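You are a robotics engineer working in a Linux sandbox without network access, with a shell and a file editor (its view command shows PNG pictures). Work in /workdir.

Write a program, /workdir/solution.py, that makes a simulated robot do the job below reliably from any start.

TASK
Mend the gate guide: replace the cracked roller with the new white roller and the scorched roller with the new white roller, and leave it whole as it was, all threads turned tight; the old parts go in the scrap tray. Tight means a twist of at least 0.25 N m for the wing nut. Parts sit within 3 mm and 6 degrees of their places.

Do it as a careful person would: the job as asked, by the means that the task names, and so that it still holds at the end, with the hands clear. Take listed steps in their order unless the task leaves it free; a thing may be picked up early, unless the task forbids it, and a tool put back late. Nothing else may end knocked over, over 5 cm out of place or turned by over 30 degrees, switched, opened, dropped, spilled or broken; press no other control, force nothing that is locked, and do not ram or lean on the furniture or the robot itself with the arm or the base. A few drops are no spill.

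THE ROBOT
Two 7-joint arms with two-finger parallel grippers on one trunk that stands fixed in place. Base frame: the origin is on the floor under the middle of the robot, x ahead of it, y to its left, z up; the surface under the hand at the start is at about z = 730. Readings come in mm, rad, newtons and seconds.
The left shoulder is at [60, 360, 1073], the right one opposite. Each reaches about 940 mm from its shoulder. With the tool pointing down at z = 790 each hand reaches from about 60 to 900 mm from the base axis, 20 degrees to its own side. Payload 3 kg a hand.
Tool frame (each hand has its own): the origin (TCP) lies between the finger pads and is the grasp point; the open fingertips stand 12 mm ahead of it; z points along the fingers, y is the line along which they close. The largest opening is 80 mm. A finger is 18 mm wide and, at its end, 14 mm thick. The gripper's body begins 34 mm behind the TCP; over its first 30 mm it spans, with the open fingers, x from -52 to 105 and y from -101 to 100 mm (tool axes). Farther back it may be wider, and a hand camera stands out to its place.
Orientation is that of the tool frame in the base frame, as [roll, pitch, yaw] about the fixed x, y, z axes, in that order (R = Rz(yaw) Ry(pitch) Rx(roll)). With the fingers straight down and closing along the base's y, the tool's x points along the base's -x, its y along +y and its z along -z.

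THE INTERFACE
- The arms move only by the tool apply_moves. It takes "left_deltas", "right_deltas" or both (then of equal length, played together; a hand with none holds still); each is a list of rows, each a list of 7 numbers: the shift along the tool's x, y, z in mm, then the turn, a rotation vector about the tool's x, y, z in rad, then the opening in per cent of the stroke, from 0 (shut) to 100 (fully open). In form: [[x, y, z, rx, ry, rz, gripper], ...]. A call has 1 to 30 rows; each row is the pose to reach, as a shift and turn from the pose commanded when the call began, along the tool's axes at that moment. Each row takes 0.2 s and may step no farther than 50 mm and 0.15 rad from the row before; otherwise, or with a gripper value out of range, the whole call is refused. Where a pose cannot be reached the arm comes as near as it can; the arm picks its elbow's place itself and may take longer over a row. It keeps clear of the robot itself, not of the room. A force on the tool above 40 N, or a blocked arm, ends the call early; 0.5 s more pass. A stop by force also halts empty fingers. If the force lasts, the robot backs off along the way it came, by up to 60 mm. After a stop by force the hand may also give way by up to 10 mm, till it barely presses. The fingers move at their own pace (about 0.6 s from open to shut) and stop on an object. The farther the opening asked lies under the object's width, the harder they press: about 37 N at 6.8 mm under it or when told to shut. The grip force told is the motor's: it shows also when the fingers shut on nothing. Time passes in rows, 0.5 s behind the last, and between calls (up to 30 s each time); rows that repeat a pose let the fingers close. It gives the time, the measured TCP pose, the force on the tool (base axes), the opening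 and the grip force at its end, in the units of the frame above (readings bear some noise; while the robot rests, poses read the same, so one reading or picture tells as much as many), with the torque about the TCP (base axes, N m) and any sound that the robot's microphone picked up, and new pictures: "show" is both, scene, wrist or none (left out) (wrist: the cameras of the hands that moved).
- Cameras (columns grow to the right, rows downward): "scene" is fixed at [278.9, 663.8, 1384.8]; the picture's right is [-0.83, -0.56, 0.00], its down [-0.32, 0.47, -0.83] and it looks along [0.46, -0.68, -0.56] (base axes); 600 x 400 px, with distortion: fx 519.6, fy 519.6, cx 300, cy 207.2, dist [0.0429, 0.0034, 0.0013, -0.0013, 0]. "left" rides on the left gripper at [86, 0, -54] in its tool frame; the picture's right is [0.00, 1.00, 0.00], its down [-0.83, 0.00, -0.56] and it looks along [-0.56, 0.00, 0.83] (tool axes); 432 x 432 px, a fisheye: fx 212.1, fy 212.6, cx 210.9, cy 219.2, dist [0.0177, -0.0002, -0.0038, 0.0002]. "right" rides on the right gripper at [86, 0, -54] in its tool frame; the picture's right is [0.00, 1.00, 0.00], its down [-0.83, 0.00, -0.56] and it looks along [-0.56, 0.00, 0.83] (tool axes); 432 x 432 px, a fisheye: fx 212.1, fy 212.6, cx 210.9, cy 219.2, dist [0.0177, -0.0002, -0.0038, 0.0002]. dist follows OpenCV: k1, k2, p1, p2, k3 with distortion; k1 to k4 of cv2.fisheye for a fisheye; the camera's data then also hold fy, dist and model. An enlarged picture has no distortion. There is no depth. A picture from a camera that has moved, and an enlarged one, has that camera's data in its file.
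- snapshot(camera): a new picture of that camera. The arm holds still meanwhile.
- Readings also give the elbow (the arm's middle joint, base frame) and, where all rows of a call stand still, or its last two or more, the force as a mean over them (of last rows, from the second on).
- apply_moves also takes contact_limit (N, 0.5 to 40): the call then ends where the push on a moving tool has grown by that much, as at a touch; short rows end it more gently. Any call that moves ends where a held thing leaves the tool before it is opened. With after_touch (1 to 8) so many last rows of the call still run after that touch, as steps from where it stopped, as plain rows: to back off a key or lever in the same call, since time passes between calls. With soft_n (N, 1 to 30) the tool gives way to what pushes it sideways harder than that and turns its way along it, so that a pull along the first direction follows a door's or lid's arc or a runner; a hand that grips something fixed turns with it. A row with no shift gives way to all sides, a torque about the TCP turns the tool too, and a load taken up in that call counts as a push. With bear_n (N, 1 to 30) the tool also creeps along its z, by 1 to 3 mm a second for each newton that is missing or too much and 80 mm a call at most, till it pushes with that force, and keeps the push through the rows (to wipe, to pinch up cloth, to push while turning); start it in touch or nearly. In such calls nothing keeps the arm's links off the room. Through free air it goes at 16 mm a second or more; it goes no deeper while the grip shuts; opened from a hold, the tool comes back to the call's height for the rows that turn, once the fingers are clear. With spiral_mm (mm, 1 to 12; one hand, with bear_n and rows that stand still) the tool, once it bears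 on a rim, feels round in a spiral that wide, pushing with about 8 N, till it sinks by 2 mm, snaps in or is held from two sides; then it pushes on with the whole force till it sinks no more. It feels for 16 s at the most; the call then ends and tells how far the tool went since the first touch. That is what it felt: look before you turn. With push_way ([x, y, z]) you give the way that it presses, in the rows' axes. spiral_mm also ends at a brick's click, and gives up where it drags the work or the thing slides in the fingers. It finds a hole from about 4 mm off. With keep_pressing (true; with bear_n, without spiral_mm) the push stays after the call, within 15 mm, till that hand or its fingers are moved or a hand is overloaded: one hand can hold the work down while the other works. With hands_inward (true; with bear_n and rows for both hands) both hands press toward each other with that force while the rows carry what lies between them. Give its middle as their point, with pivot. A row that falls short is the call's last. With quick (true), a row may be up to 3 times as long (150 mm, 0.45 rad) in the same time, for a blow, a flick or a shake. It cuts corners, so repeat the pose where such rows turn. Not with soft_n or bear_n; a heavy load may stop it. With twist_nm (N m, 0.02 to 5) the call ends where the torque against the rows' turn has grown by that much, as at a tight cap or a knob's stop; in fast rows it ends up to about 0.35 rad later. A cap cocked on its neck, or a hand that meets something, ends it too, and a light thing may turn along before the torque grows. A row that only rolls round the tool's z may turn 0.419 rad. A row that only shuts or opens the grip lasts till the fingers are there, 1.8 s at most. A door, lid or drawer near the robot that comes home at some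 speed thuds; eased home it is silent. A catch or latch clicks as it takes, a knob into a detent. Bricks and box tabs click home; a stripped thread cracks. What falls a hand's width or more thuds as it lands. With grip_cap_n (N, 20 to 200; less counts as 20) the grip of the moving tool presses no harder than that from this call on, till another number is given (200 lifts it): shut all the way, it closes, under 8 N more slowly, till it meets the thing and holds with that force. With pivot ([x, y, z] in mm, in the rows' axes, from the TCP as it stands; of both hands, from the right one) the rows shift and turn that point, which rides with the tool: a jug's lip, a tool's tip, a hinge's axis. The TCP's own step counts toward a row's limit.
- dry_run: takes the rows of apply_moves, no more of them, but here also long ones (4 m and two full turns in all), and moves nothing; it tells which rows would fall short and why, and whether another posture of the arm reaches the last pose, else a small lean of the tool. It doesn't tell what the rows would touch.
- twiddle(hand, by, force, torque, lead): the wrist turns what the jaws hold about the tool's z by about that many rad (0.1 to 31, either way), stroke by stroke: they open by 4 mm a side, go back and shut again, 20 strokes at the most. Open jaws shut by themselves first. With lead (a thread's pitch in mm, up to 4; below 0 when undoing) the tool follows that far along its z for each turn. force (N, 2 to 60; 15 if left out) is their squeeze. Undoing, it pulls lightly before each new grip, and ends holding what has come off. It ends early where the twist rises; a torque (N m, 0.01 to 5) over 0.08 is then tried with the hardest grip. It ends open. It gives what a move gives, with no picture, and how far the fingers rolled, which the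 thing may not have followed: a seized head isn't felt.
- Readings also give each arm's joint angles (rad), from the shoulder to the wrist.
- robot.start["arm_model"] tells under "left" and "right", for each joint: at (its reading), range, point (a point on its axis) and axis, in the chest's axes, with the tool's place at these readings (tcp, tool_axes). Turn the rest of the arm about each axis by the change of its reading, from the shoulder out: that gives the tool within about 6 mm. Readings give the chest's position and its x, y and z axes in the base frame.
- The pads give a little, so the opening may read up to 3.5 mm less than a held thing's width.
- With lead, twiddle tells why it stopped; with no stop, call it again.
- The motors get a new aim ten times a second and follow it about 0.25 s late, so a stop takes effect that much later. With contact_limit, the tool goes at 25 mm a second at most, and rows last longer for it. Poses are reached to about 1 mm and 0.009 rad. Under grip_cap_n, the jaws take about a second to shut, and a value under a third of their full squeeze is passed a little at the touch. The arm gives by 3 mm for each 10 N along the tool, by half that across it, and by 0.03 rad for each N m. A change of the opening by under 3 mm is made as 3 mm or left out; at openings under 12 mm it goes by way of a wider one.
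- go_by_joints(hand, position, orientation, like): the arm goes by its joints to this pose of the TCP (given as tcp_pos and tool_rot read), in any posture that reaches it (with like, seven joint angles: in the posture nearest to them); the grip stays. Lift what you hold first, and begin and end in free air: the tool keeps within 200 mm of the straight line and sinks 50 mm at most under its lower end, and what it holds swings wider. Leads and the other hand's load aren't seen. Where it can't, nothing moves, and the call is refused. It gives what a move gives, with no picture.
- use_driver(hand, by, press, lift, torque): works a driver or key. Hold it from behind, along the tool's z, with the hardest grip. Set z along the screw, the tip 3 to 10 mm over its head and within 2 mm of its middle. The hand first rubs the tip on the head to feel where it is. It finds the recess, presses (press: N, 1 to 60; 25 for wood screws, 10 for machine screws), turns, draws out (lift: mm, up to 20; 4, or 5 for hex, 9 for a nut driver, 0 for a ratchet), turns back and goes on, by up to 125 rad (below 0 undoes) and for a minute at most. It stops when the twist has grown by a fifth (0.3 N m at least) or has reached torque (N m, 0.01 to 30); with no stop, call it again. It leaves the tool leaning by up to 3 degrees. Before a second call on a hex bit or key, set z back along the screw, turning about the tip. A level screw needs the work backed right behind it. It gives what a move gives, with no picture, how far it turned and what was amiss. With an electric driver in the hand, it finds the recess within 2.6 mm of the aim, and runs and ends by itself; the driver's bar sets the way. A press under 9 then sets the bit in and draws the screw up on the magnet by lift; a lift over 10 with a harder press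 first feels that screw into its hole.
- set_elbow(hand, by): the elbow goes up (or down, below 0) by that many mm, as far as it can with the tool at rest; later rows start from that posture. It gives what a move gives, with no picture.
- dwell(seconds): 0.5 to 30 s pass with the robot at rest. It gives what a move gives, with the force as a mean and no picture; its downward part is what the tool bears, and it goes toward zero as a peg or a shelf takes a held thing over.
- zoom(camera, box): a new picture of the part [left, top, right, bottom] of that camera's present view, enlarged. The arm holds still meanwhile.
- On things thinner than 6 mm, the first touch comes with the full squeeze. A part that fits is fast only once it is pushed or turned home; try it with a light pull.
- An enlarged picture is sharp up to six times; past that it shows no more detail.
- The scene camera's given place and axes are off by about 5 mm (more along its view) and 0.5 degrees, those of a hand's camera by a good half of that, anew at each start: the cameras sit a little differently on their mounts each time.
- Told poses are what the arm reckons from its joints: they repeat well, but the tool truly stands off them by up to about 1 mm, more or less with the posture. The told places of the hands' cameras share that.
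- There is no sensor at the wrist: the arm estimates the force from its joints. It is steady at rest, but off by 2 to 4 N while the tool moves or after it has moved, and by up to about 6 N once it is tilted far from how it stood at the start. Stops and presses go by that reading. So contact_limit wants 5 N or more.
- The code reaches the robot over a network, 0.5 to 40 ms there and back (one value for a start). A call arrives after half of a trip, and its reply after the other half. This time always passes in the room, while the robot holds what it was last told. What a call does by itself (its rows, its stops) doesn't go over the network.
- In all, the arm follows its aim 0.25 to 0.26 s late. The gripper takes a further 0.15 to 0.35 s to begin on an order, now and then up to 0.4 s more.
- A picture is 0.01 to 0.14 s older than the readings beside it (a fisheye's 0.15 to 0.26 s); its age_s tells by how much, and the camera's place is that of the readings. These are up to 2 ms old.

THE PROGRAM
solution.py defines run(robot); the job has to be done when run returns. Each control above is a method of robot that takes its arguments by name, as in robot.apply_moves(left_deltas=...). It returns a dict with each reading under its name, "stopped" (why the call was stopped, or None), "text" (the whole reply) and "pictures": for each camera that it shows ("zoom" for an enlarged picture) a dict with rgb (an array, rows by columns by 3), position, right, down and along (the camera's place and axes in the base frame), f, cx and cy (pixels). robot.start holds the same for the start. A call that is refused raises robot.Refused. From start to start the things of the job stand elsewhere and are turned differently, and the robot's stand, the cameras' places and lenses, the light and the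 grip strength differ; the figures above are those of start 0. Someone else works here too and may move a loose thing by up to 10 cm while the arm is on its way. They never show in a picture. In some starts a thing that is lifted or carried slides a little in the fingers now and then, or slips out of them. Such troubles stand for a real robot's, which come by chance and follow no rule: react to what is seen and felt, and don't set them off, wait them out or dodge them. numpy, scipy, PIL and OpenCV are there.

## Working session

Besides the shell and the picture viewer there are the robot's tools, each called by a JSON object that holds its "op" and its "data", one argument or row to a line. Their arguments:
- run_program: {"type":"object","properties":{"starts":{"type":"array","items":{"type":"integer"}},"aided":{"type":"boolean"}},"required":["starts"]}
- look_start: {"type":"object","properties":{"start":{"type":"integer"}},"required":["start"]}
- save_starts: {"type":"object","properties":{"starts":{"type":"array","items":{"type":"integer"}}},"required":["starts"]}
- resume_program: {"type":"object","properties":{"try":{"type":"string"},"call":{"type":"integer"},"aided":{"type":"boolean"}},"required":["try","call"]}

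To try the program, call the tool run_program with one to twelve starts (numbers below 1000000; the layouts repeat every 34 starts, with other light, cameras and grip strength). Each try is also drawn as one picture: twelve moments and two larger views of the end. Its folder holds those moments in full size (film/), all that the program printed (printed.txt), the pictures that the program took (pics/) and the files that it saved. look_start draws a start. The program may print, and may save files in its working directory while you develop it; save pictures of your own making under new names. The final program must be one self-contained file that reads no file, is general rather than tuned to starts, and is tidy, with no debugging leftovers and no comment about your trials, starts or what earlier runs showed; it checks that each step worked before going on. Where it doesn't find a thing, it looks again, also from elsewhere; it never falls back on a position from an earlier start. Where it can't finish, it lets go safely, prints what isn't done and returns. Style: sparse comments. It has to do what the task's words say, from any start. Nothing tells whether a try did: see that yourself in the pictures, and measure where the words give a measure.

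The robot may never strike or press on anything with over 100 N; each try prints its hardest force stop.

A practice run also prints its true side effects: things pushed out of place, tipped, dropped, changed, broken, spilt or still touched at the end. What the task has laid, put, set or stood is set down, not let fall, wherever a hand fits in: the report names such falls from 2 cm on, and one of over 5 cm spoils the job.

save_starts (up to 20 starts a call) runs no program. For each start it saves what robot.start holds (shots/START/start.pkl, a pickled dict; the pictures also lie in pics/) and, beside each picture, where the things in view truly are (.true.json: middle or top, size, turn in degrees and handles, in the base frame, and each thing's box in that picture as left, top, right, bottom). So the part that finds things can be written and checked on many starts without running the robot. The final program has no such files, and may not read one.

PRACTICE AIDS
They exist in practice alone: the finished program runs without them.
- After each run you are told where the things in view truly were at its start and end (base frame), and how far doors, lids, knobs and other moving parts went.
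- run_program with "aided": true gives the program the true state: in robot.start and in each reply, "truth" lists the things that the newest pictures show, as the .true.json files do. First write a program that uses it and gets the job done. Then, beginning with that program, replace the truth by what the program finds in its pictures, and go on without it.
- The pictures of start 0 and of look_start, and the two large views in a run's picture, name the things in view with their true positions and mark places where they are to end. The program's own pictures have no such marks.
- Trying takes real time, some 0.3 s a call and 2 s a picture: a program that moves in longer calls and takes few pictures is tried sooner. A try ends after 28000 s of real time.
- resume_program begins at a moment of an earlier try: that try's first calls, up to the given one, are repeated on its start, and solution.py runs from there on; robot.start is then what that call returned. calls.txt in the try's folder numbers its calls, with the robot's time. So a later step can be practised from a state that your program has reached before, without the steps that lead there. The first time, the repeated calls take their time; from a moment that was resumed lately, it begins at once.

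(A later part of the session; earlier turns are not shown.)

```bash
cd /workdir && awk '$1>=335 && $1<=360 || $1>=444 && $1<=530' runs/034_start217/log.txt | cut -c1-200; awk '$1>=452 && $1<=474 || $1>=486 && $1<=520' runs/034_start217/joints.txt | cut -d' ' -f1,9-15,19-21; sed -n '490,494p' runs/034_start217/calls.txt | cut -c1-400
```

```text
 347  715.1    ! apply_moves stopped in row 27 (right hand): the torque grew by the amount asked; the commanded pose is now the measured one
 350  717.2   tight True slack -0.18 [0.22, 0.32, 0.5]
 354  721.4   brack v81 right True 0.81 bracket [699.4 -67.3 794. ] yaw -129.0 tilt 0.1 | ERR [-0.6 -0.3 -0. ] true yaw -129.0 tilt 0
 358  723.9   sight v83 right True 0.65 wing nut [732.4 -27.4 843.7] yaw 0.5 tilt 2.4 | ERR [ 0.4 -0.4 -0.3] true yaw -180.0 tilt 0
 358  723.9 STEP screw the second wing nut tight cpu 54
 446  893.3   brack v103 right True 0.86 bracket [698.8 -68.2 794. ] yaw -128.7 tilt 0.0 | ERR [-1.2 -1.2 -0. ] true yaw -129.0 tilt 0
 450  895.9   sight v105 right True 0.66 wing nut [732.2 -27.6 843.9] yaw 0.2 tilt 0.6 | ERR [ 0.2 -0.6 -0.1] true yaw -180.0 tilt 0
 453  902.7   lower short -0.4 off [-0.5 -0.  -0.4] w 36.8 stretch 662 None
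 475  921.6   brack v106 right True 0.85 bracket [699.4 -67.5 794. ] yaw -128.7 tilt 0.1 | ERR [-0.6 -0.5 -0. ] true yaw -129.0 tilt 0
 479  924.1   sight v108 right True 0.64 wing nut [732.5 -27.5 843.7] yaw -0.5 tilt 0.6 | ERR [ 0.5 -0.5 -0.3] true yaw 180.0 tilt 0
 479  924.1 PROBE -1 -0.07 yaw 0.2 -> -0.5 [-0.1, -0.09, -0.06, -0.14, -0.18, -0.01, -0.18, -0.22, -0.2, 0.02, 0.0, 0.0, 0.18, 0.25, 0.38, 0.6]
 481  928.1   brack v109 right True 0.85 bracket [699.2 -67.3 794. ] yaw -129.0 tilt 0.1 | ERR [-0.8 -0.3 -0. ] true yaw -129.0 tilt 0
 485  930.6   sight v111 right True 0.67 wing nut [732.4 -27.4 843.6] yaw -0.6 tilt 1.7 | ERR [ 0.4 -0.4 -0.4] true yaw 180.0 tilt 0
 488  937.1   lower short -0.6 off [-0.2  0.4 -0.6] w 37.3 stretch 663 None
 520  965.3   brack v112 right True 0.88 bracket [699.2 -68.2 794. ] yaw -129.1 tilt 0.1 | ERR [-0.8 -1.2  0. ] true yaw -129.0 tilt 0
 524  968.0   sight v114 right True 0.63 wing nut [732.3 -27.7 844.4] yaw 17.0 tilt 0.8 | ERR [-0.7 -0.7  0.4] true yaw -163.0 tilt 0
 524  968.0 PROBE 1 -0.26 yaw -0.6 -> 17.0 [-0.01, -0.02, -0.13, -0.11, 0.15, 0.02, -0.06, -0.01, -0.06, -0.07, -0.33, -0.17, -0.22, -0.2, -0.33, -0.1, -0.08, -0.27, 0.02, -0.0, -0.03, -0.13, -0.03, -
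 526  972.9   brack v115 right True 0.85 bracket [698.9 -68.2 794. ] yaw -128.9 tilt 0.1 | ERR [-1.1 -1.2 -0. ] true yaw -129.0 tilt 0
 530  975.4   sight v117 right True 0.62 wing nut [ 667.  -108.3  843.8] yaw -9.3 tilt 0.2 | ERR [-0.  -0.3 -0.2] true yaw 171.0 tilt 0
452 0.391 0.894 0.098 1.267 -0.093 0.988 0.506 732.9 -28.0 856.1
453 0.391 0.904 0.098 1.271 -0.094 0.974 0.508 731.8 -27.6 847.5
454 0.391 0.904 0.098 1.271 -0.094 0.974 0.508 731.8 -27.6 847.6
455 0.461 0.901 -0.002 1.272 0.005 0.97 1.03 732.0 -27.8 847.6
456 0.463 0.901 -0.005 1.272 0.007 0.97 1.044 731.9 -27.7 847.5
457 0.464 0.901 -0.009 1.272 0.01 0.97 1.063 732.0 -27.8 847.6
458 0.468 0.901 -0.012 1.272 0.014 0.97 1.079 732.0 -27.7 847.6
459 0.469 0.901 -0.016 1.272 0.017 0.97 1.101 732.0 -27.8 847.6
460 0.473 0.901 -0.019 1.272 0.021 0.97 1.117 732.0 -27.7 847.6
461 0.475 0.901 -0.024 1.272 0.024 0.97 1.138 732.0 -27.8 847.6
462 0.478 0.901 -0.026 1.272 0.028 0.97 1.154 732.0 -27.7 847.6
463 0.48 0.901 -0.031 1.272 0.031 0.969 1.176 732.1 -27.8 847.6
464 0.483 0.901 -0.033 1.272 0.035 0.969 1.192 732.0 -27.8 847.6
465 0.485 0.901 -0.037 1.272 0.037 0.969 1.208 732.0 -27.7 847.6
466 0.489 0.902 -0.042 1.272 0.042 0.97 1.23 732.0 -27.6 847.6
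467 0.49 0.902 -0.044 1.272 0.044 0.97 1.246 732.0 -27.4 847.6
468 0.494 0.902 -0.049 1.272 0.047 0.97 1.265 731.9 -27.3 847.6
469 0.496 0.902 -0.051 1.272 0.049 0.97 1.278 731.9 -27.3 847.6
470 0.497 0.902 -0.054 1.271 0.052 0.97 1.295 732.0 -27.3 847.6
471 0.499 0.902 -0.056 1.271 0.054 0.97 1.306 732.0 -27.3 847.6
472 0.501 0.902 -0.059 1.271 0.056 0.97 1.321 732.0 -27.3 847.6
473 0.408 0.902 0.073 1.272 -0.073 0.97 0.606 731.9 -27.8 847.5
474 0.408 0.834 0.075 1.271 -0.066 1.042 0.613 731.7 -27.7 893.8
486 0.382 0.857 0.11 1.272 -0.096 1.019 0.52 732.2 -27.5 879.3
487 0.384 0.892 0.106 1.271 -0.099 0.984 0.52 732.4 -27.8 855.5
488 0.386 0.908 0.105 1.267 -0.099 0.972 0.522 732.6 -26.9 847.0
489 0.386 0.908 0.105 1.267 -0.099 0.972 0.522 732.6 -26.9 847.0
490 0.321 0.916 0.201 1.265 -0.194 0.981 -0.002 732.5 -27.1 847.3
491 0.318 0.916 0.204 1.265 -0.197 0.981 -0.023 732.5 -27.0 847.3
492 0.316 0.916 0.208 1.265 -0.199 0.981 -0.04 732.5 -27.1 847.3
493 0.314 0.916 0.211 1.265 -0.202 0.981 -0.058 732.5 -26.9 847.3
494 0.311 0.918 0.213 1.264 -0.206 0.983 -0.075 732.5 -27.0 847.3
495 0.309 0.918 0.218 1.264 -0.209 0.983 -0.096 732.5 -27.0 847.3
496 0.307 0.918 0.22 1.264 -0.213 0.983 -0.112 732.6 -27.1 847.2
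497 0.304 0.918 0.223 1.264 -0.216 0.983 -0.134 732.6 -27.2 847.3
498 0.302 0.92 0.227 1.264 -0.22 0.983 -0.15 732.7 -27.3 847.3
499 0.3 0.92 0.23 1.264 -0.222 0.984 -0.168 732.6 -27.3 847.2
500 0.297 0.92 0.234 1.264 -0.225 0.984 -0.188 732.6 -27.2 847.2
501 0.295 0.92 0.237 1.264 -0.229 0.984 -0.206 732.6 -27.2 847.2
502 0.293 0.922 0.241 1.264 -0.232 0.984 -0.227 732.4 -26.9 847.3
503 0.291 0.922 0.244 1.264 -0.236 0.984 -0.243 732.5 -27.1 847.3
504 0.29 0.923 0.246 1.26 -0.237 0.988 -0.262 733.0 -26.9 847.7
505 0.288 0.925 0.25 1.258 -0.241 0.988 -0.279 733.0 -26.9 847.4
506 0.284 0.925 0.253 1.258 -0.244 0.99 -0.297 733.0 -27.1 847.3
507 0.283 0.925 0.257 1.258 -0.248 0.99 -0.318 733.0 -27.0 847.3
508 0.281 0.927 0.258 1.258 -0.251 0.99 -0.333 733.0 -27.1 847.3
509 0.279 0.927 0.262 1.258 -0.255 0.99 -0.353 733.0 -27.0 847.4
510 0.276 0.927 0.267 1.258 -0.258 0.99 -0.375 733.0 -27.1 847.4
511 0.272 0.927 0.271 1.26 -0.258 0.991 -0.393 732.4 -26.8 847.4
512 0.271 0.927 0.274 1.26 -0.262 0.991 -0.414 732.4 -26.6 847.7
513 0.269 0.929 0.278 1.26 -0.264 0.991 -0.429 732.5 -26.7 847.6
514 0.265 0.929 0.281 1.258 -0.267 0.993 -0.45 732.5 -26.7 847.6
515 0.264 0.929 0.284 1.258 -0.271 0.993 -0.468 732.5 -26.7 847.6
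516 0.262 0.93 0.288 1.258 -0.274 0.993 -0.489 732.5 -26.7 847.6
517 0.262 0.93 0.288 1.258 -0.274 0.993 -0.489 732.5 -26.7 847.6
518 0.353 0.911 0.152 1.265 -0.145 0.977 0.227 732.5 -27.3 847.0
519 0.353 0.843 0.157 1.262 -0.138 1.049 0.223 732.1 -26.7 893.0
490 940.2 s apply_moves
491 940.9 s apply_moves
492 941.6 s apply_moves
493 942.3 s apply_moves
494 943.1 s apply_moves
```

```bash
cd /workdir; ls; cat build.sh; wc -l src/*; cat src/f_job.py
```

```text
__pycache__
build.sh
dev
l2.sh
last.sh
lg.sh
mont.py
old
pics
runs
shots
solution.py
src
start0
truth.py
view
vis.py
#!/bin/bash
# build.sh dev|final
cd /workdir; cat src/[a-z]_*.py > solution.py
if [ "$1" != final ]; then cat dev/hooks.py $2 >> solution.py; fi
python3 -m py_compile solution.py; date
  166 src/a_geom.py
  176 src/b_shapes.py
  208 src/c_vision.py
  187 src/d_hand.py
  489 src/e_scene.py
  310 src/f_job.py
 1536 total


# ---------------------------------------------------------------- the job

FORK, FORK_CLEAR, FORK_LAG = 25.0, 60.0, 0.77
TIGHT = 0.55
RELAY = np.array([600, 0, BOARD_TOP])
RETRY_SHIFTS = [ORIGIN, ORIGIN, (1.6, 0, 0), (-1.0, 1.2, 0), (-1.0, -1.2, 0)]


class Job(Lookout):
    def let_go(self, hand):
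        part, hand.load = hand.load, None
        part.pose, part.fallen = hand.pose @ hand.load_pose, False
        self.withdraw(hand, max(hand.width, part.width) + FINGER_ROOM)

    def withdraw(self, hand, opening):
        hand.grip(opening)
        hand.move(hand.aim.raised(HEADROOM), step=20, settle=True)

    def pick(self, hand, part, hold):
        hand.opening = hold.width + FINGER_ROOM
        self.travel(hand, hold.tool.raised(HEADROOM))
        short = hand.lower(hold.tool, 8)
        if 0.9 < short < 3:
            hand.move(hold.tool.raised(short + 1), step=5)
        if short < 3:
            hand.grip(0)
        if short >= 3 or not (7 if hold.doubt else hold.width - 5) < hand.width < hold.width + 5:
            self.withdraw(hand, hold.width + FINGER_ROOM)
            return False
        rise = hand.floor + STUD_TOP + 10 - (part.pose @ part.holes)[:, 2].min() if self.on_posts(part) else 8
        hand.load, hand.load_pose = part, hand.pose.inv() @ part.pose
        if hand.move(hand.aim.raised(rise), step=4, contact_limit=12):
            return True
        hand.lower(hold.tool, 0)
        self.let_go(hand)
        return False

    def put(self, hand, place):
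        """Sets the load down at the place, or on the board if it won't go there. Gives the place that took it."""
        part, misses = hand.load, 0

        def aim():
            cost, tool = self.placing(hand, part, hand.load_pose.inv(), hand.width, place, self.obstacles(part))
            return tool if np.isfinite(cost) else None

        for attempt in range(16):
            on_posts = place.support is self.bracket
            entry = STUD_TOP - place.local.p[2] if on_posts else 0
            hover, tool = entry + 22 if on_posts else HEADROOM, aim()
            if tool is None or misses >= (len(RETRY_SHIFTS) if on_posts else 1) or attempt == 9:
                places = self.parking(part, hand.aim.p)
                place, misses = places[attempt % len(places)], 0
                continue
            aside = self.bracket.pose.R[:, 1] * np.sign(self.bracket.pose.R[:, 1] @ (hand.shoulder - tool.p))
            if not self.travel(hand, tool.raised(hover).shifted(100 * aside * (on_posts and part is self.bar))):
                continue
            if place.support is not self.board and not self.find(hand, place.support):
                continue
            self.travel(hand, tool.raised(hover))
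            seen = self.sight_load(hand)
            exact = aim()
            if exact is None or norm(exact.p - tool.p) > 12 or norm(rotvec(exact.R.T @ tool.R)) > 0.1:
                continue
            exact = exact.raised(0.5) @ Pose(RETRY_SHIFTS[misses])
            short = hand.lower(exact, entry + 4, 13 if entry > 20 else 7)
            if on_posts and isinstance(part, Nut) and short > 3:
                short = hand.feel_for_hole(exact)
            if short < (3 if on_posts else 5 if seen and attempt < 4 else 25):
                self.let_go(hand)
                return place
            misses += 1 if seen else 3
            hand.move(exact.raised(hover), step=10)
        raise Trouble(f"the {part.name} could not be set down")

    def carry(self, part, plan):
        """One try at a plan; False if something was in the way. Afterwards the part has been seen again."""
        hand = plan.hand
        try:
            unhindered = self.pick(hand, part, plan.hold) and self.put(hand, plan.place) is plan.place
        except Slipped as slip:
            print(slip)
            unhindered, part.fallen, hand.load, fell_from = True, True, None, (hand.pose @ hand.load_pose).p
            if norm((fell_from - part.pose.p)[:2]) > 10:
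                part.pose = Pose(at_height(fell_from, hand.floor), rot(z=(hand.pose @ hand.load_pose).yaw))
            self.withdraw(hand, plan.hold.width + FINGER_ROOM)
        self.find(hand, part)
        return unhindered

    def shove(self, part, shake):
        options = [(cost + shake * self.dice.random(), *way) for cost, *way in self.shoves(part) if np.isfinite(cost)]
        if not options:
            raise Stuck(f"no hand can get at the {part.name} where it lies")
        _, hand, start, along = min(options, key=first)
        hand.opening = 0
        self.travel(hand, start.raised(HEADROOM))
        if hand.lower(start, 8) < 3:
            hand.move(start.shifted(SHOVE * along), step=5, contact_limit=8)
            part.pose = part.pose.shifted(((hand.pose.p - start.p) @ along - 7) * along)
            hand.move(hand.aim.shifted(-8 * along), step=5)
        self.withdraw(hand, 0)
        hand.grip(STROKE)
        self.find(hand, part)

    def bring(self, part, places, arrived):
        """Moves the part until it is seen to have arrived, by way of the board where one hold can't do it."""
        failures = 0
        for attempt in range(18):
            if arrived():
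                return
            if self.threaded(part) or failures and self.on_stud(part):
                self.unscrew(part)
            plan = None if part.toppled else self.plan(part, places(), self.hands, failures)
            failures += not plan and not part.toppled and norm(part.middle[:2] - RELAY[:2]) < 120
            plan = plan or self.plan(part, self.parking(part, RELAY), self.hands, failures)
            if plan is None:
                self.shove(part, attempt)
                continue
            plan.hand.opening = STROKE
            self.travel(plan.hand, plan.hold.tool.raised(HEADROOM))
            if not self.find(plan.hand, part) or self.threaded(part):
                continue
            plan = self.plan(part, [plan.place], [plan.hand], failures)
            if plan is None:
                failures += 1
            elif not self.carry(part, plan):
                failures += 1
                ends = np.array([plan.hold.tool.p, plan.place.support.pose @ plan.place.local.p])
                for other in self.parts:
                    if other is not part and not self.on_posts(other) and other.gap_to(ends).min() < 180:
                        self.visit(other)
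        raise Trouble(f"the {part.name} could not be brought to its place")

    def lay_aside(self, part):
        """A part that has fallen out of reach may stay there until more of the guide is apart."""
        try:
            self.bring(part, lambda: self.parking(part, part.middle),
                       lambda: self.stands_level(part) and self.bracket.gap_to(part.middle) > 10)
        except Stuck:
            if self.on_posts(part):
                raise

    def may_stay(self, part):
        """A part that came to its place by a fall is taken up and set down again, where a hand gets a proper hold."""
        plan = part.fallen and not self.on_stud(part) and self.plan(part, self.parking(part, RELAY), self.hands)
        return not plan or plan.hold.doubt > 0

    def scrap(self, part):
        self.bring(part, lambda: self.tray_places(part), lambda: self.in_tray(part) and self.may_stay(part))

    def mount(self, part, above=0.0):
        self.bring(part, lambda: [Place(self.bracket, part.seat.raised(above))],
                   lambda: self.seated(part, above) and self.may_stay(part))

    # The fingers stand round a wing nut's hub like a fork and push its wings, half a turn at a time.

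    def fork(self, hand, nut):
        bearing = hand.bearing(nut.pose.p)
        upright = Pose(nut.pose.p + 18 * UP, tool_axes(bearing + wrap(nut.pose.yaw - bearing, PI)))
        tool, lean = hand.lean_into_reach(upright, upright.p, EASY_STRETCH)
        return tool.raised(max(-2, 35 * lean - 2 - self.rise_of(nut)))

    def rise_of(self, nut):
        return float(np.clip(self.off_seat(nut).p[2], 0, THREAD_LENGTH))

    def on_stud(self, part):
        return isinstance(part, Nut) and self.on_posts(part) and part.pose.tilt < 0.12

    def threaded(self, part):
        return self.on_stud(part) and self.rise_of(part) < THREAD_LENGTH - 3

    def engage(self, hand, nut):
        hand.opening = FORK_CLEAR
        self.travel(hand, self.fork(hand, nut).raised(46))
        if not self.find(hand, nut) or not self.on_stud(nut):
            return False
        tool, hand.opening = self.fork(hand, nut), FORK + 12
        hand.move(tool.raised(32))
        if hand.lower(tool, 8) > 3:
            hand.move(tool.raised(46))
            return False
        hand.grip(FORK)
        return True

    def swing_back(self, hand, by):
        hand.opening = FORK_CLEAR
        way = hand.roll(by)
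        hand.play([(hand.aim, FORK_CLEAR)] + way + [(way[-1][0], FORK)])

    def disengage(self, hand, nut, back):
        hand.grip(FORK + 16)
        hand.play(hand.roll(back))
        nut.pose = Pose(at_height(nut.pose.p, hand.aim.p[2] - 16), rot(z=hand.attitude(hand.aim)[2]))
        hand.opening = FORK_CLEAR
        hand.move(hand.aim.raised(46), step=20, settle=True)

    def unscrew(self, nut):
        hand = self.nearest_hand(nut.middle)
        if not self.engage(hand, nut):
            return
        left = THREAD_LENGTH - self.rise_of(nut)
        care = {} if self.threaded(nut) else {"twist_nm": 0.35}
        half_turns = int(np.ceil(2 * left / THREAD_PITCH)) + 2
        strokes = [PI / 2 - hand.heading(hand.aim)] + [PI] * half_turns + [PI / 2 + FORK_LAG]
        for index, by in enumerate(strokes):
            climb = float(np.clip(left, 0, THREAD_PITCH / 2)) if index else 0.0
            if index:
                self.swing_back(hand, -PI)
            if not hand.play(hand.roll(by, climb, 0.11 if care else 0.41 if index > 1 else 0.18), **care) and care:
                break
            left -= climb
        self.disengage(hand, nut, -FORK_LAG)

    def pull_tight(self, hand, slack):
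        """Turns on in small steps, reading the twist at rest. True once it is surely tight."""
        twists = []
        for _ in range(12):
            hand.play(hand.roll(-0.03))
            twists.append(hand.twist - slack)
            if len(twists) > 1 and min(twists[-2:]) > TIGHT - 0.15 and np.mean(twists[-2:]) > TIGHT:
                return True
            if len(twists) > 4 and np.mean(twists[-3:]) < 0.2:
                break
        return False

    def run_down(self, hand, nut):
        left, slack = self.rise_of(nut), [hand.twist]
        for _ in range(int(2 * left / THREAD_PITCH) + 8):
            before = hand.heading(hand.aim)
            by = max(before + PI / 2, 0.01)
            sink = float(np.clip(left, 0, by * THREAD_PITCH / (2 * PI)))
            free = hand.play(hand.roll(-by, -sink, 0.41 if left > 2.6 else 0.11), twist_nm=0.6 if left > 2.6 else 0.45)
            left -= (before - hand.heading(hand.aim)) * THREAD_PITCH / (2 * PI)
            if free:
                slack.append(hand.twist)
                self.swing_back(hand, PI)
            elif self.pull_tight(hand, np.median(slack)):
                return True
        return False

    def screw_on(self, nut):
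        for attempt in range(7):
            if attempt in (2, 4):
                self.lay_aside(nut)
            if not self.seated(nut, self.rise_of(nut)):
                self.mount(nut, THREAD_LENGTH)
            hand = self.nearest_hand(nut.middle)
            if self.engage(hand, nut):
                tight = self.run_down(hand, nut)
                self.disengage(hand, nut, FORK_LAG)
                if self.find(hand, nut) and tight and self.seated(nut):
                    return
        raise Trouble("a wing nut does not come tight")

    def replace(self, index):
        old = self.old[index]
        new = min((roller for roller in self.new if roller.seat is None),
                  key=lambda roller: -old.seat.p[0] * (self.bracket.pose.inv() @ roller.pose.p)[0])
        self.scrap(old)
        for part in (*self.nuts, self.bar):
            self.lay_aside(part)
        new.seat = old.seat
        self.mount(new)

    def check_tray(self):
        for old in self.old:
            self.visit(old)
            self.scrap(old)

    def steps(self):
        return [("find the parts", self.survey),
                ("take off the first wing nut", lambda: self.lay_aside(self.nuts[0])),
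                ("take off the second wing nut", lambda: self.lay_aside(self.nuts[1])),
                ("take off the bar", lambda: self.lay_aside(self.bar)),
                ("replace the cracked roller", lambda: self.replace(0)),
                ("replace the scorched roller", lambda: self.replace(1)),
                ("put the bar back", lambda: self.mount(self.bar)),
                ("screw the first wing nut tight", lambda: self.screw_on(self.nuts[0])),
                ("screw the second wing nut tight", lambda: self.screw_on(self.nuts[1])),
                ("check the scrap tray", self.check_tray)]

    def stand_clear(self, hand):
        if hand.load:
            try:
                self.put(hand, self.parking(hand.load, hand.aim.p)[0])
            except Slipped:
                hand.load = None
            except Trouble:
                hand.lower(Pose(at_height(hand.aim.p, hand.floor + 13), hand.aim.R), 0)
                self.let_go(hand)
        hand.grip(max(hand.opening, FORK_CLEAR))
        self.travel(hand, hand.home, alone=False)


def run(robot):
    job = Job(robot)
    steps = job.steps()
    try:
        while steps:
            steps[0][1]()
            steps.pop(0)
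        print("The gate guide is mended and the old rollers are in the scrap tray.")
    except (Trouble, robot.Refused) as trouble:
        print(f"Stopped: {trouble}. Not done: {', '.join(name for name, _ in steps)}.")
    for hand in sorted(job.hands, key=lambda hand: hand.load is None):
        try:
            job.stand_clear(hand)
        except (Trouble, robot.Refused) as trouble:
            print(f"The {hand.name} hand is not clear: {trouble}.")
```

```bash
cd /workdir; cat dev/x_tight.py; cat dev/hooks.py
```

```text
def _probe(r, j):
    for nut in j.nuts:
        hand = j.nearest_hand(nut.middle)
        for sign, stop in ((-1, 0.33), (1, 9)):
            j.engage(hand, nut); s0 = hand.twist; y0 = nut.pose.yaw; tw = []
            hand.play(hand.roll(sign * (FORK_LAG - 0.2), 0, 0.1)); s0 = hand.twist
            for _ in range(26):
                hand.play(hand.roll(sign * 0.02)); tw.append(round(-sign * (hand.twist - s0), 2))
                if len(tw) > 1 and np.mean(tw[-2:]) > stop: break
            j.disengage(hand, nut, -sign * FORK_LAG); j.find(hand, nut)
            log('PROBE', sign, f"{s0:.2f} yaw {np.degrees(y0):.1f} -> {np.degrees(nut.pose.yaw):.1f}", tw)
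_wrap(Job, 'check_tray', _probe)


# ======== development hooks
import pickle, time, traceback, io
_S = dict(t=0, calls=0, truth=[], views=[], job=None, ev=[])
np.set_printoptions(precision=1, suppress=True, linewidth=250)
def log(*a):
    with open('log.txt', 'a') as f: print(f"{_S['calls']:4d} {_S['t']:6.1f}", *a, file=f)
class Proxy:
    def __init__(s, r): s._r = r; s.start = r.start; s.Refused = r.Refused; _S['truth'] = r.start.get('truth', [])
    def __getattr__(s, n):
        def f(**kw):
            rep = getattr(s._r, n)(**kw); _S['calls'] += 1; _S['t'] = rep.get('time_s', _S['t'])
            if 'left_joint angles' in rep and 'right_joint angles' in rep: print(_S['calls'], *rep['left_joint angles'], *rep['right_joint angles'], *rep['left_tcp_pos'], *rep['right_tcp_pos'], *rep['left_elbow'], *rep['right_elbow'], file=open('joints.txt', 'a'))
            if rep.get('pictures'): _S['truth'] = rep.get('truth', [])
            odd = [l for l in rep['text'].split('\n') if not l.startswith(('left_', 'right_', 'chest', 'time_s', 'left joints', 'right joints')) and 'it has an f' not in l and 'every row' not in l and 'stops so far' not in l]
            if odd and n != 'snapshot': log('   !', n, ' | '.join(odd)[:230])
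            return rep
        return f
def _true(name, mid):
    key = {'old roller': ('cracked roller', 'scorched roller'), 'bracket': ('guide bracket',)}.get(name, (name,))
    c = [t for t in _S['truth'] if t['name'] in key and 'centre' in t]
    return min(c, key=lambda t: norm(np.array(t['centre']) - mid)) if c else None
def _cmp(th, pose=None):
    pose = pose or th.pose; mid = pose @ (th.height / 2 * UP); t = _true(th.name, mid)
    s = f"{th.name} {mid} yaw {np.degrees(pose.yaw):.1f} tilt {np.degrees(pose.tilt):.1f}"
    return s + (f" | ERR {mid - t['centre']} true yaw {t.get('yaw')} tilt {t.get('tilt')}" if t else '')
def _wrap(cls, name, after=None, before=None):
    f = getattr(cls, name)
    def g(*a, **k):
        if before: before(*a, **k)
        r = f(*a, **k)
        if after: after(r, *a, **k)
        return r
    setattr(cls, name, g)
def _P(p): return None if p is None else (p.p, p.R)
def _view(v, hand, *a, **k):
    j = _S['job']; pic = dict(v.lens); pic['rgb'] = cv2.imencode('.png', np.asarray(pic['rgb']))[1]
    _S['views'].append(dict(pic=pic, hand=hand.name, mount=_P(hand.mount), width=hand.width, call=_S['calls'], truth=_S['truth'], who=[f.name for f in traceback.extract_stack() if f.name not in ('g', '_view')][-3:],
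        floor=getattr(hand, 'floor', None), board=_P(j.board.pose), things=[(type(t).__name__, t.name, _P(t.pose), _P(getattr(t, 'seat', None)), getattr(t, 'mounted', False)) for t in j.things],
        load=j.things.index(hand.load) if hand.load else None, load_pose=_P(hand.load_pose), part=_S.get('part')))
_bf = best_fit
def best_fit(*a, **k):
    r = _bf(*a, **k); _S['score'] = r[0]; return r
def _v(): return f"v{len(_S['views']) - 1}"
def _part(j, h, p, *a, **k): _S['part'] = j.things.index(p)
def _load(r, j, h):
    v = _S['view']; sc = v.score(h.load.shape, v.tool @ h.load_pose); d = h.load_pose @ _S['held'].inv()
    log('  load', _v(), r, f"{sc:.2f} w {h.width} slid {d.p} {np.degrees(rotvec(d.R))}", _cmp(h.load, v.tool @ h.load_pose))
_wrap(Hand, 'look', lambda v, *a, **k: (_S.update(view=v), _view(v, *a, **k)))
_wrap(Job, 'sight', lambda r, j, h, p, *a, **k: log('  brack' if p is j.bracket and r else '  sight', _v(), h.name, r, f"{_S['score']:.2f}", _cmp(p)), _part)
_wrap(Job, 'sight_load', _load, lambda j, h: _S.update(held=h.load_pose))
_wrap(Job, 'calibrate', lambda r, j, h: log('  calib', _v(), h.name, r, f"{_S.pop('cal'):.2f}", h.mount.p - MOUNT.p, np.degrees(rotvec(h.mount.R @ MOUNT.R.T)).round(2).tolist(), j.old[0].seat.p[0], _cmp(j.bracket)),
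      lambda j, h: [log('  found', _cmp(t)) for t in j.things[:4] if len(_S['views']) < 5])
_wrap(Job, 'hunt', lambda r, j, p, *a, **k: log('  HUNTED', _v(), f"{_S['view'].score(p.shape, p.pose):.2f} cpu {time.process_time():.0f}", _cmp(p), 'on bracket', j.bracket.pose.inv() @ p.middle), lambda j, p, *a, **k: (_part(j, None, p), log('  HUNT', p.name, f"cpu {time.process_time():.0f}")))
_wrap(Job, 'suspects', lambda r, j, v, t, c: log('  station', _v(), c))
_wrap(Job, 'examine', lambda r, j, t, s, *a: log('  examine', _v(), r, s, _true(t.name, s) and [_true(t.name, s).get(k) for k in ('centre', 'tilt')]))
_wrap(Job, 'shove', None, lambda j, p, s: log('  SHOVE -', p.name.replace(' ', '_'), j.bracket.pose.inv() @ p.middle))
_wrap(Job, 'pick', lambda r, *a: r or log('  pick False', _S['w']))
_wrap(Job, 'withdraw', None, lambda j, h, o: _S.update(w=h.width))
_wrap(Job, 'carry', None, lambda j, p, pl: log('  pick', 'rough' if pl.hold.doubt else '-', pl.hand.name, p.name, round(pl.hold.width, 1), pl.hold.tool.p, np.degrees(pl.hand.attitude(pl.hold.tool)), f"stretch {pl.hand.stretch(pl.hold.tool):.0f} cost {pl.cost:.1f} to", pl.place.support.name, round(np.degrees(standing(p, p.pose.inv() @ pl.hold.tool).tilt))))
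_wrap(Hand, 'lower', lambda r, h, g, *a, **k: log('  lower', f"short {r:.1f} off {h.pose.p - g.p} w {h.width} stretch {h.stretch(g):.0f}", h.load and h.load.name))
_wrap(Hand, 'feel_for_hole', lambda r, h, g: log('  FEEL', f"short {r:.1f} off {h.pose.p - g.p} w {h.width}"))
_wrap(Job, 'pull_tight', lambda r, j, h, s: log('  tight', r, f"slack {s:.2f}", _S.pop('tw')), lambda *a: _S.update(tw=[]))
_wrap(Job, 'unscrew', None, lambda j, n: log('  unscrew', f"{j.rise_of(n):.1f}"))
_wrap(Hand, 'unwind', None, lambda h: abs(h.joints[0]) > 1.7 and log('  UNWIND -', h.name))
_fm = fit_mount
def fit_mount(*a):
    r = _fm(*a); _S['cal'] = max(_S.get('cal', 0), r[0]); return r
_wrap(Job, 'run_down', None, lambda j, h, n: log('  run_down', f"{j.rise_of(n):.1f}"))
_wrap(Hand, 'read', lambda r, h, rep: _S.get('tw', []).append(h.twist))
_steps = Job.steps
def steps(self):
    _S['job'] = self
    return [(name, (lambda name=name, step=step: (_S.update(step=name), log('STEP', name, f"cpu {time.process_time():.0f}"), step()))) for name, step in _steps(self)]
Job.steps = steps
_run = run
def run(robot):
    try: _run(Proxy(robot))
    except Exception: log('CRASH', traceback.format_exc()); print('CRASH')
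    finally: log('END', f"cpu {time.process_time():.0f}"); pickle.dump(_S['views'], open('views.pkl', 'wb'))
```

```bash
cd /workdir; cat src/d_hand.py; ls runs | tail -5; for d in runs/034*; do echo $d; grep -h -E "PROBE|tight |run_down" $d/log.txt | cut -c1-300; done
```

```text
# ---------------------------------------------------------------- the hands

WRIST_BACK, WRIST_ASIDE, EASY_STRETCH, FULL_STRETCH = 207.0, 88.0, 698.0, 709.0
STROKE, ZOOM_FIELD = 80.0, 1.3
ELBOW_UP = [0, 0, 0, 2.0, 0, 1.2, 0]


class Trouble(Exception):
    pass


class Slipped(Trouble):
    pass


class Stuck(Trouble):
    pass


class Hand:
    def __init__(self, robot, name):
        self.robot, self.name, self.mount = robot, name, MOUNT
        start = robot.start
        self.shoulder = np.add(start["chest position"], start["arm_model"][name]["point"][0])
        self.side = np.sign(self.shoulder[1])
        self.lens = start["pictures"][name]
        self.home = Pose([585, 550 * self.side, 1000], DOWN)
        self.read(start)
        self.aim, self.opening, self.settled = self.pose, self.width, True
        self.load, self.load_pose, self.floor, self.board_colour = None, None, BOARD_TOP, None

    def read(self, reply):
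        keys = "tcp_pos", "tool_rot", "moment", "gripper_width", "joint angles"
        position, angles, moment, self.width, self.joints = (reply[f"{self.name}_{key}"] for key in keys)
        self.pose, self.twist = Pose(position, Rotation.from_euler("xyz", angles).as_matrix()), moment[2]

    def bearing(self, p):
        return np.arctan2(p[1] - self.shoulder[1], p[0] - self.shoulder[0])

    def stretch(self, tool):
        """The least distance from shoulder to wrist that this pose needs."""
        reach = tool.p - WRIST_BACK * tool.R[:, 2] - self.shoulder
        along = reach @ tool.R[:, 2]
        return np.hypot(along, np.sqrt(max(reach @ reach - along ** 2, 0)) - WRIST_ASIDE)

    def wrist(self, tool):
        """The frame of the wrist's housing, with y along its joint."""
        flange, z = tool.p - WRIST_BACK * tool.R[:, 2], tool.R[:, 2]
        y = np.cross(z, flange - self.shoulder)
        y /= norm(y)
        x = np.cross(y, z)
        return Pose(flange - WRIST_ASIDE * x, np.column_stack([x, y, z]))

    def lean_into_reach(self, tool, pivot, limit=FULL_STRETCH):
        """The pose leant about the pivot toward the shoulder no more than the arm needs, and that angle."""
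        bearing = self.bearing(pivot)
        for angle in np.arange(0, 0.4, 0.01):
            R = rot(angle * np.sin(bearing), -angle * np.cos(bearing))
            leant = Pose(pivot + R @ (tool.p - pivot), R @ tool.R)
            if self.stretch(leant) <= limit:
                break
        return leant, angle

    def attitude(self, tool):
        """Lean (two numbers) and heading, the latter counted on from the middle of the last joint's range."""
        axis = np.cross(-UP, tool.R[:, 2])
        lean = axis / max(norm(axis), 1e-9) * np.arctan2(norm(axis), -tool.R[2, 2])
        middle = self.bearing(tool.p) - self.side * PI / 4
        return np.array([*lean[:2], middle + wrap(Pose(R=rot(*lean).T @ tool.R @ DOWN).yaw - middle)])

    def heading(self, tool):
        return self.attitude(tool)[2] - self.bearing(tool.p)

    def line(self, start, goal, step=42.0):
        """Waypoints that start and end gently."""
        a, b = self.attitude(start), self.attitude(goal)
        rows = max(norm(goal.p - start.p) / step, norm(b - a) / 0.135)
        if rows < 1e-3:
            return []
        pace = [0.4] + [1] * int(np.ceil(max(rows - 1.2, 0))) + [0.6, 0.2] if step > 10 else [1] * int(np.ceil(rows))
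        way = []
        for t in np.cumsum(pace) / sum(pace):
            x, y, heading = a + (b - a) * t
            way.append((Pose(start.p + (goal.p - start.p) * t, rot(x, y) @ tool_axes(heading)), self.opening))
        return way

    def rows(self, way):
        """As many of the waypoints as fit into one call."""
        back, rows, last = self.aim.inv(), [], np.zeros(3)
        for pose, opening in way[:30]:
            step = back @ pose
            turn = rotvec(step.R)
            turn = min(turn, turn * (1 - 2 * PI / max(norm(turn), 1e-9)), key=lambda v: norm(v - last))
            if rows and norm(turn - last) > 0.148 and norm(turn[:2]) > 1e-6:
                break
            rows.append([float(v) for v in (*step.p, *turn, np.clip(100 * opening / STROKE, 0, 100))])
            last = turn
        return rows

    def send(self, rows, **options):
        reply = self.robot.apply_moves(**{self.name + "_deltas": rows}, **options)
        self.read(reply)
        return reply["stopped"]

    def play(self, way, **options):
        """Runs (pose, opening) waypoints; False if the robot stopped or fell short on the way."""
        while way:
            rows = self.rows(way)
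            stopped = self.send(rows, **options)
            (self.aim, self.opening), way, self.settled = way[len(rows) - 1], way[len(rows):], False
            error = self.aim.inv() @ self.pose
            askew = norm(rotvec(error.R)) > 0.04
            if askew or stopped and "line" not in stopped:
                self.aim = self.pose
            elif norm(error.p) > 4 or stopped:
                self.aim = Pose(self.pose.p, self.aim.R)
            if self.load and stopped:
                self.send(self.rows([(self.aim, 0)] * 4))
            if self.load and self.width < 1.5:
                raise Slipped(f"the {self.load.name} slipped out of the fingers")
            if stopped or way and (askew or norm(error.p) > 7):
                return False
        return True

    def unwind(self):
        """Brings the arm back to its usual posture if it has swung round at the shoulder."""
        if abs(self.joints[0]) > 1.7:
            self.move(Pose(at_height(self.aim.p, self.home.p[2]), self.aim.R))
            self.read(self.robot.go_by_joints(hand=self.name, position=self.home.p.tolist(), orientation=[PI, 0, PI],
                                              like=ELBOW_UP))
            self.aim = self.pose

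    def move(self, *goals, step=42.0, settle=False, **options):
        way = [w for a, b in zip((self.aim, *goals), goals) for w in self.line(a, b, step)]
        done = self.play(way + way[-1:] * (3 if settle else 0), **options)
        self.settled = self.settled or bool(settle and done and way)
        return done

    def lower(self, goal, pause_at, touch=7):
        """Straight down till a touch, with the arm's lag taken out on the way. Gives the distance left."""
        if self.move(Pose(at_height(goal.p, self.aim.p[2]), goal.R), goal.raised(pause_at), step=5, contact_limit=8):
            self.aim = Pose(self.pose.p, self.aim.R)
            way = self.line(Pose(at_height(goal.p, self.aim.p[2]), goal.R), goal, 2.6 if pause_at < 25 else 4)
            self.play(way + way[-1:], contact_limit=touch)
        return max(self.pose.p[2] - goal.p[2], norm((self.pose.p - goal.p)[:2]) - 1.5)

    def feel_for_hole(self, goal):
        self.play([(self.aim, self.opening)] * 3, bear_n=7, spiral_mm=4, push_way=(-UP @ self.aim.R).tolist())
        self.aim = Pose(self.pose.p, self.aim.R)
        return self.pose.p[2] - goal.p[2]

    def grip(self, opening):
        self.play([(self.aim, opening)] * 2)

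    def roll(self, by, climb=0.0, step=0.41):
        """Waypoints that turn the tool about its own axis, counter-clockwise as seen from above."""
        count = max(1, int(np.ceil(abs(by) / step)))
        return [(Pose(self.aim.p - t * climb * self.aim.R[:, 2], self.aim.R @ rot(z=-t * by)), self.opening)
                for t in np.arange(1, count + 1) / count]

    def look(self, points=None, margin=0.0):
        """An enlarged picture of the points and a margin round them, or else the whole fisheye picture."""
        if not self.settled:
            self.play([(self.aim, self.opening)] * 2)
            self.settled = True
        if points is not None:
            local = (self.pose @ self.mount).inv() @ np.atleast_2d(points)
            depth = np.maximum(local[:, 2:], 20)
            flat, border = local[:, :2] / depth, margin * norm(local)[:, None] / depth ** 2
            low, high = np.clip([(flat - border).min(0), (flat + border).max(0)], -ZOOM_FIELD, ZOOM_FIELD)
            half = max(0.17, (high - low).max() / 2)
            if half < 1.1:
                centre = np.clip((low + high) / 2, half - ZOOM_FIELD, ZOOM_FIELD - half)
                uv = np.sort(project(self.lens, grid([*centre, 1], half, half)[[0, 2, 6, 8]]), 0)
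                reply = self.robot.zoom(camera=self.name, box=[int(v) for v in (*uv[1], *(uv[2] + 1))])
                return View(self, reply["pictures"]["zoom"], self.width)
        return View(self, self.robot.snapshot(camera=self.name)["pictures"][self.name], self.width)

    def find_own_fingers(self):
        """First estimate of how the camera sits on its mount."""
        shape = fingers(self.width)
        view = self.look(self.pose @ shape.points, 12)
        poses = search([view], shape, [view.tool], grid(ORIGIN, 11, 1.5, 12), 1.5)
        self.mount = best_fit([view], shape, poses, [3, 3, 3, 0, 0, 0], 1.3)[1].inv() @ view.camera
        return view

033_start60
033_start66
033_start71
034_start217
034_start234
runs/034_start217
 290  579.3 STEP screw the first wing nut tight cpu 48
 322  628.4   run_down 9.2
 350  717.2   tight True slack -0.18 [0.22, 0.32, 0.5]
 358  723.9 STEP screw the second wing nut tight cpu 54
 390  769.7   run_down 9.3
 422  861.9   tight True slack -0.17 [-0.14, -0.11, -0.07, 0.1, 0.33, 0.38, 0.68]
 479  924.1 PROBE -1 -0.07 yaw 0.2 -> -0.5 [-0.1, -0.09, -0.06, -0.14, -0.18, -0.01, -0.18, -0.22, -0.2, 0.02, 0.0, 0.0, 0.18, 0.25, 0.38, 0.6]
 524  968.0 PROBE 1 -0.26 yaw -0.6 -> 17.0 [-0.01, -0.02, -0.13, -0.11, 0.15, 0.02, -0.06, -0.01, -0.06, -0.07, -0.33, -0.17, -0.22, -0.2, -0.33, -0.1, -0.08, -0.27, 0.02, -0.0, -0.03, -0.13, -0.03, -0.0, 0.01, -0.31]
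 558 1002.6 PROBE -1 -0.17 yaw -9.3 -> -9.6 [-0.05, 0.01, 0.12, 0.01, -0.12, 0.0, 0.0, -0.03, -0.04, -0.05, 0.1, 0.03, 0.13, 0.29, 0.41]
 603 1044.3 PROBE 1 -0.30 yaw -9.4 -> 2.2 [-0.12, -0.06, -0.04, -0.17, -0.18, -0.29, -0.03, -0.11, -0.25, -0.19, -0.02, -0.18, -0.21, -0.01, 0.27, 0.38, 0.59, 0.54, 0.55, 0.51, 0.46, 0.36, 0.31, 0.18, 0.29, 0.12]
runs/034_start234
 327  681.6 STEP screw the first wing nut tight cpu 90
 360  731.0   run_down 9.3
 388  817.4   tight True slack 0.00 [0.27, 0.47, 0.64]
 396  824.3 STEP screw the second wing nut tight cpu 96
 428  871.5   run_down 8.0
 456  968.3   tight True slack -0.05 [0.37, 0.47, 0.58]
 511 1025.9 PROBE -1 -0.13 yaw 14.7 -> 13.8 [-0.04, -0.09, -0.1, -0.08, -0.05, 0.0, 0.02, -0.01, 0.01, -0.02, -0.03, -0.03, 0.0, 0.13, 0.26, 0.52]
 556 1068.8 PROBE 1 -0.01 yaw 14.1 -> 27.3 [-0.0, -0.0, 0.02, 0.02, 0.04, 0.03, 0.02, 0.07, 0.05, 0.03, 0.01, 0.02, -0.01, 0.17, 0.29, 0.56, 0.56, 0.37, 0.46, 0.35, 0.34, 0.31, 0.29, 0.18, 0.19, 0.22]
 589 1101.2 PROBE -1 -0.10 yaw -55.8 -> -55.0 [0.03, 0.05, 0.04, 0.08, 0.11, 0.05, 0.07, 0.08, 0.06, 0.03, 0.07, 0.13, 0.25, 0.46]
 634 1143.6 PROBE 1 -0.10 yaw -55.1 -> -42.2 [0.01, 0.04, 0.07, 0.09, 0.09, 0.11, 0.09, 0.06, 0.07, 0.09, 0.04, 0.09, 0.14, 0.25, 0.35, 0.54, 0.6, 0.6, 0.55, 0.54, 0.47, 0.38, 0.35, 0.33, 0.29, 0.24]
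```

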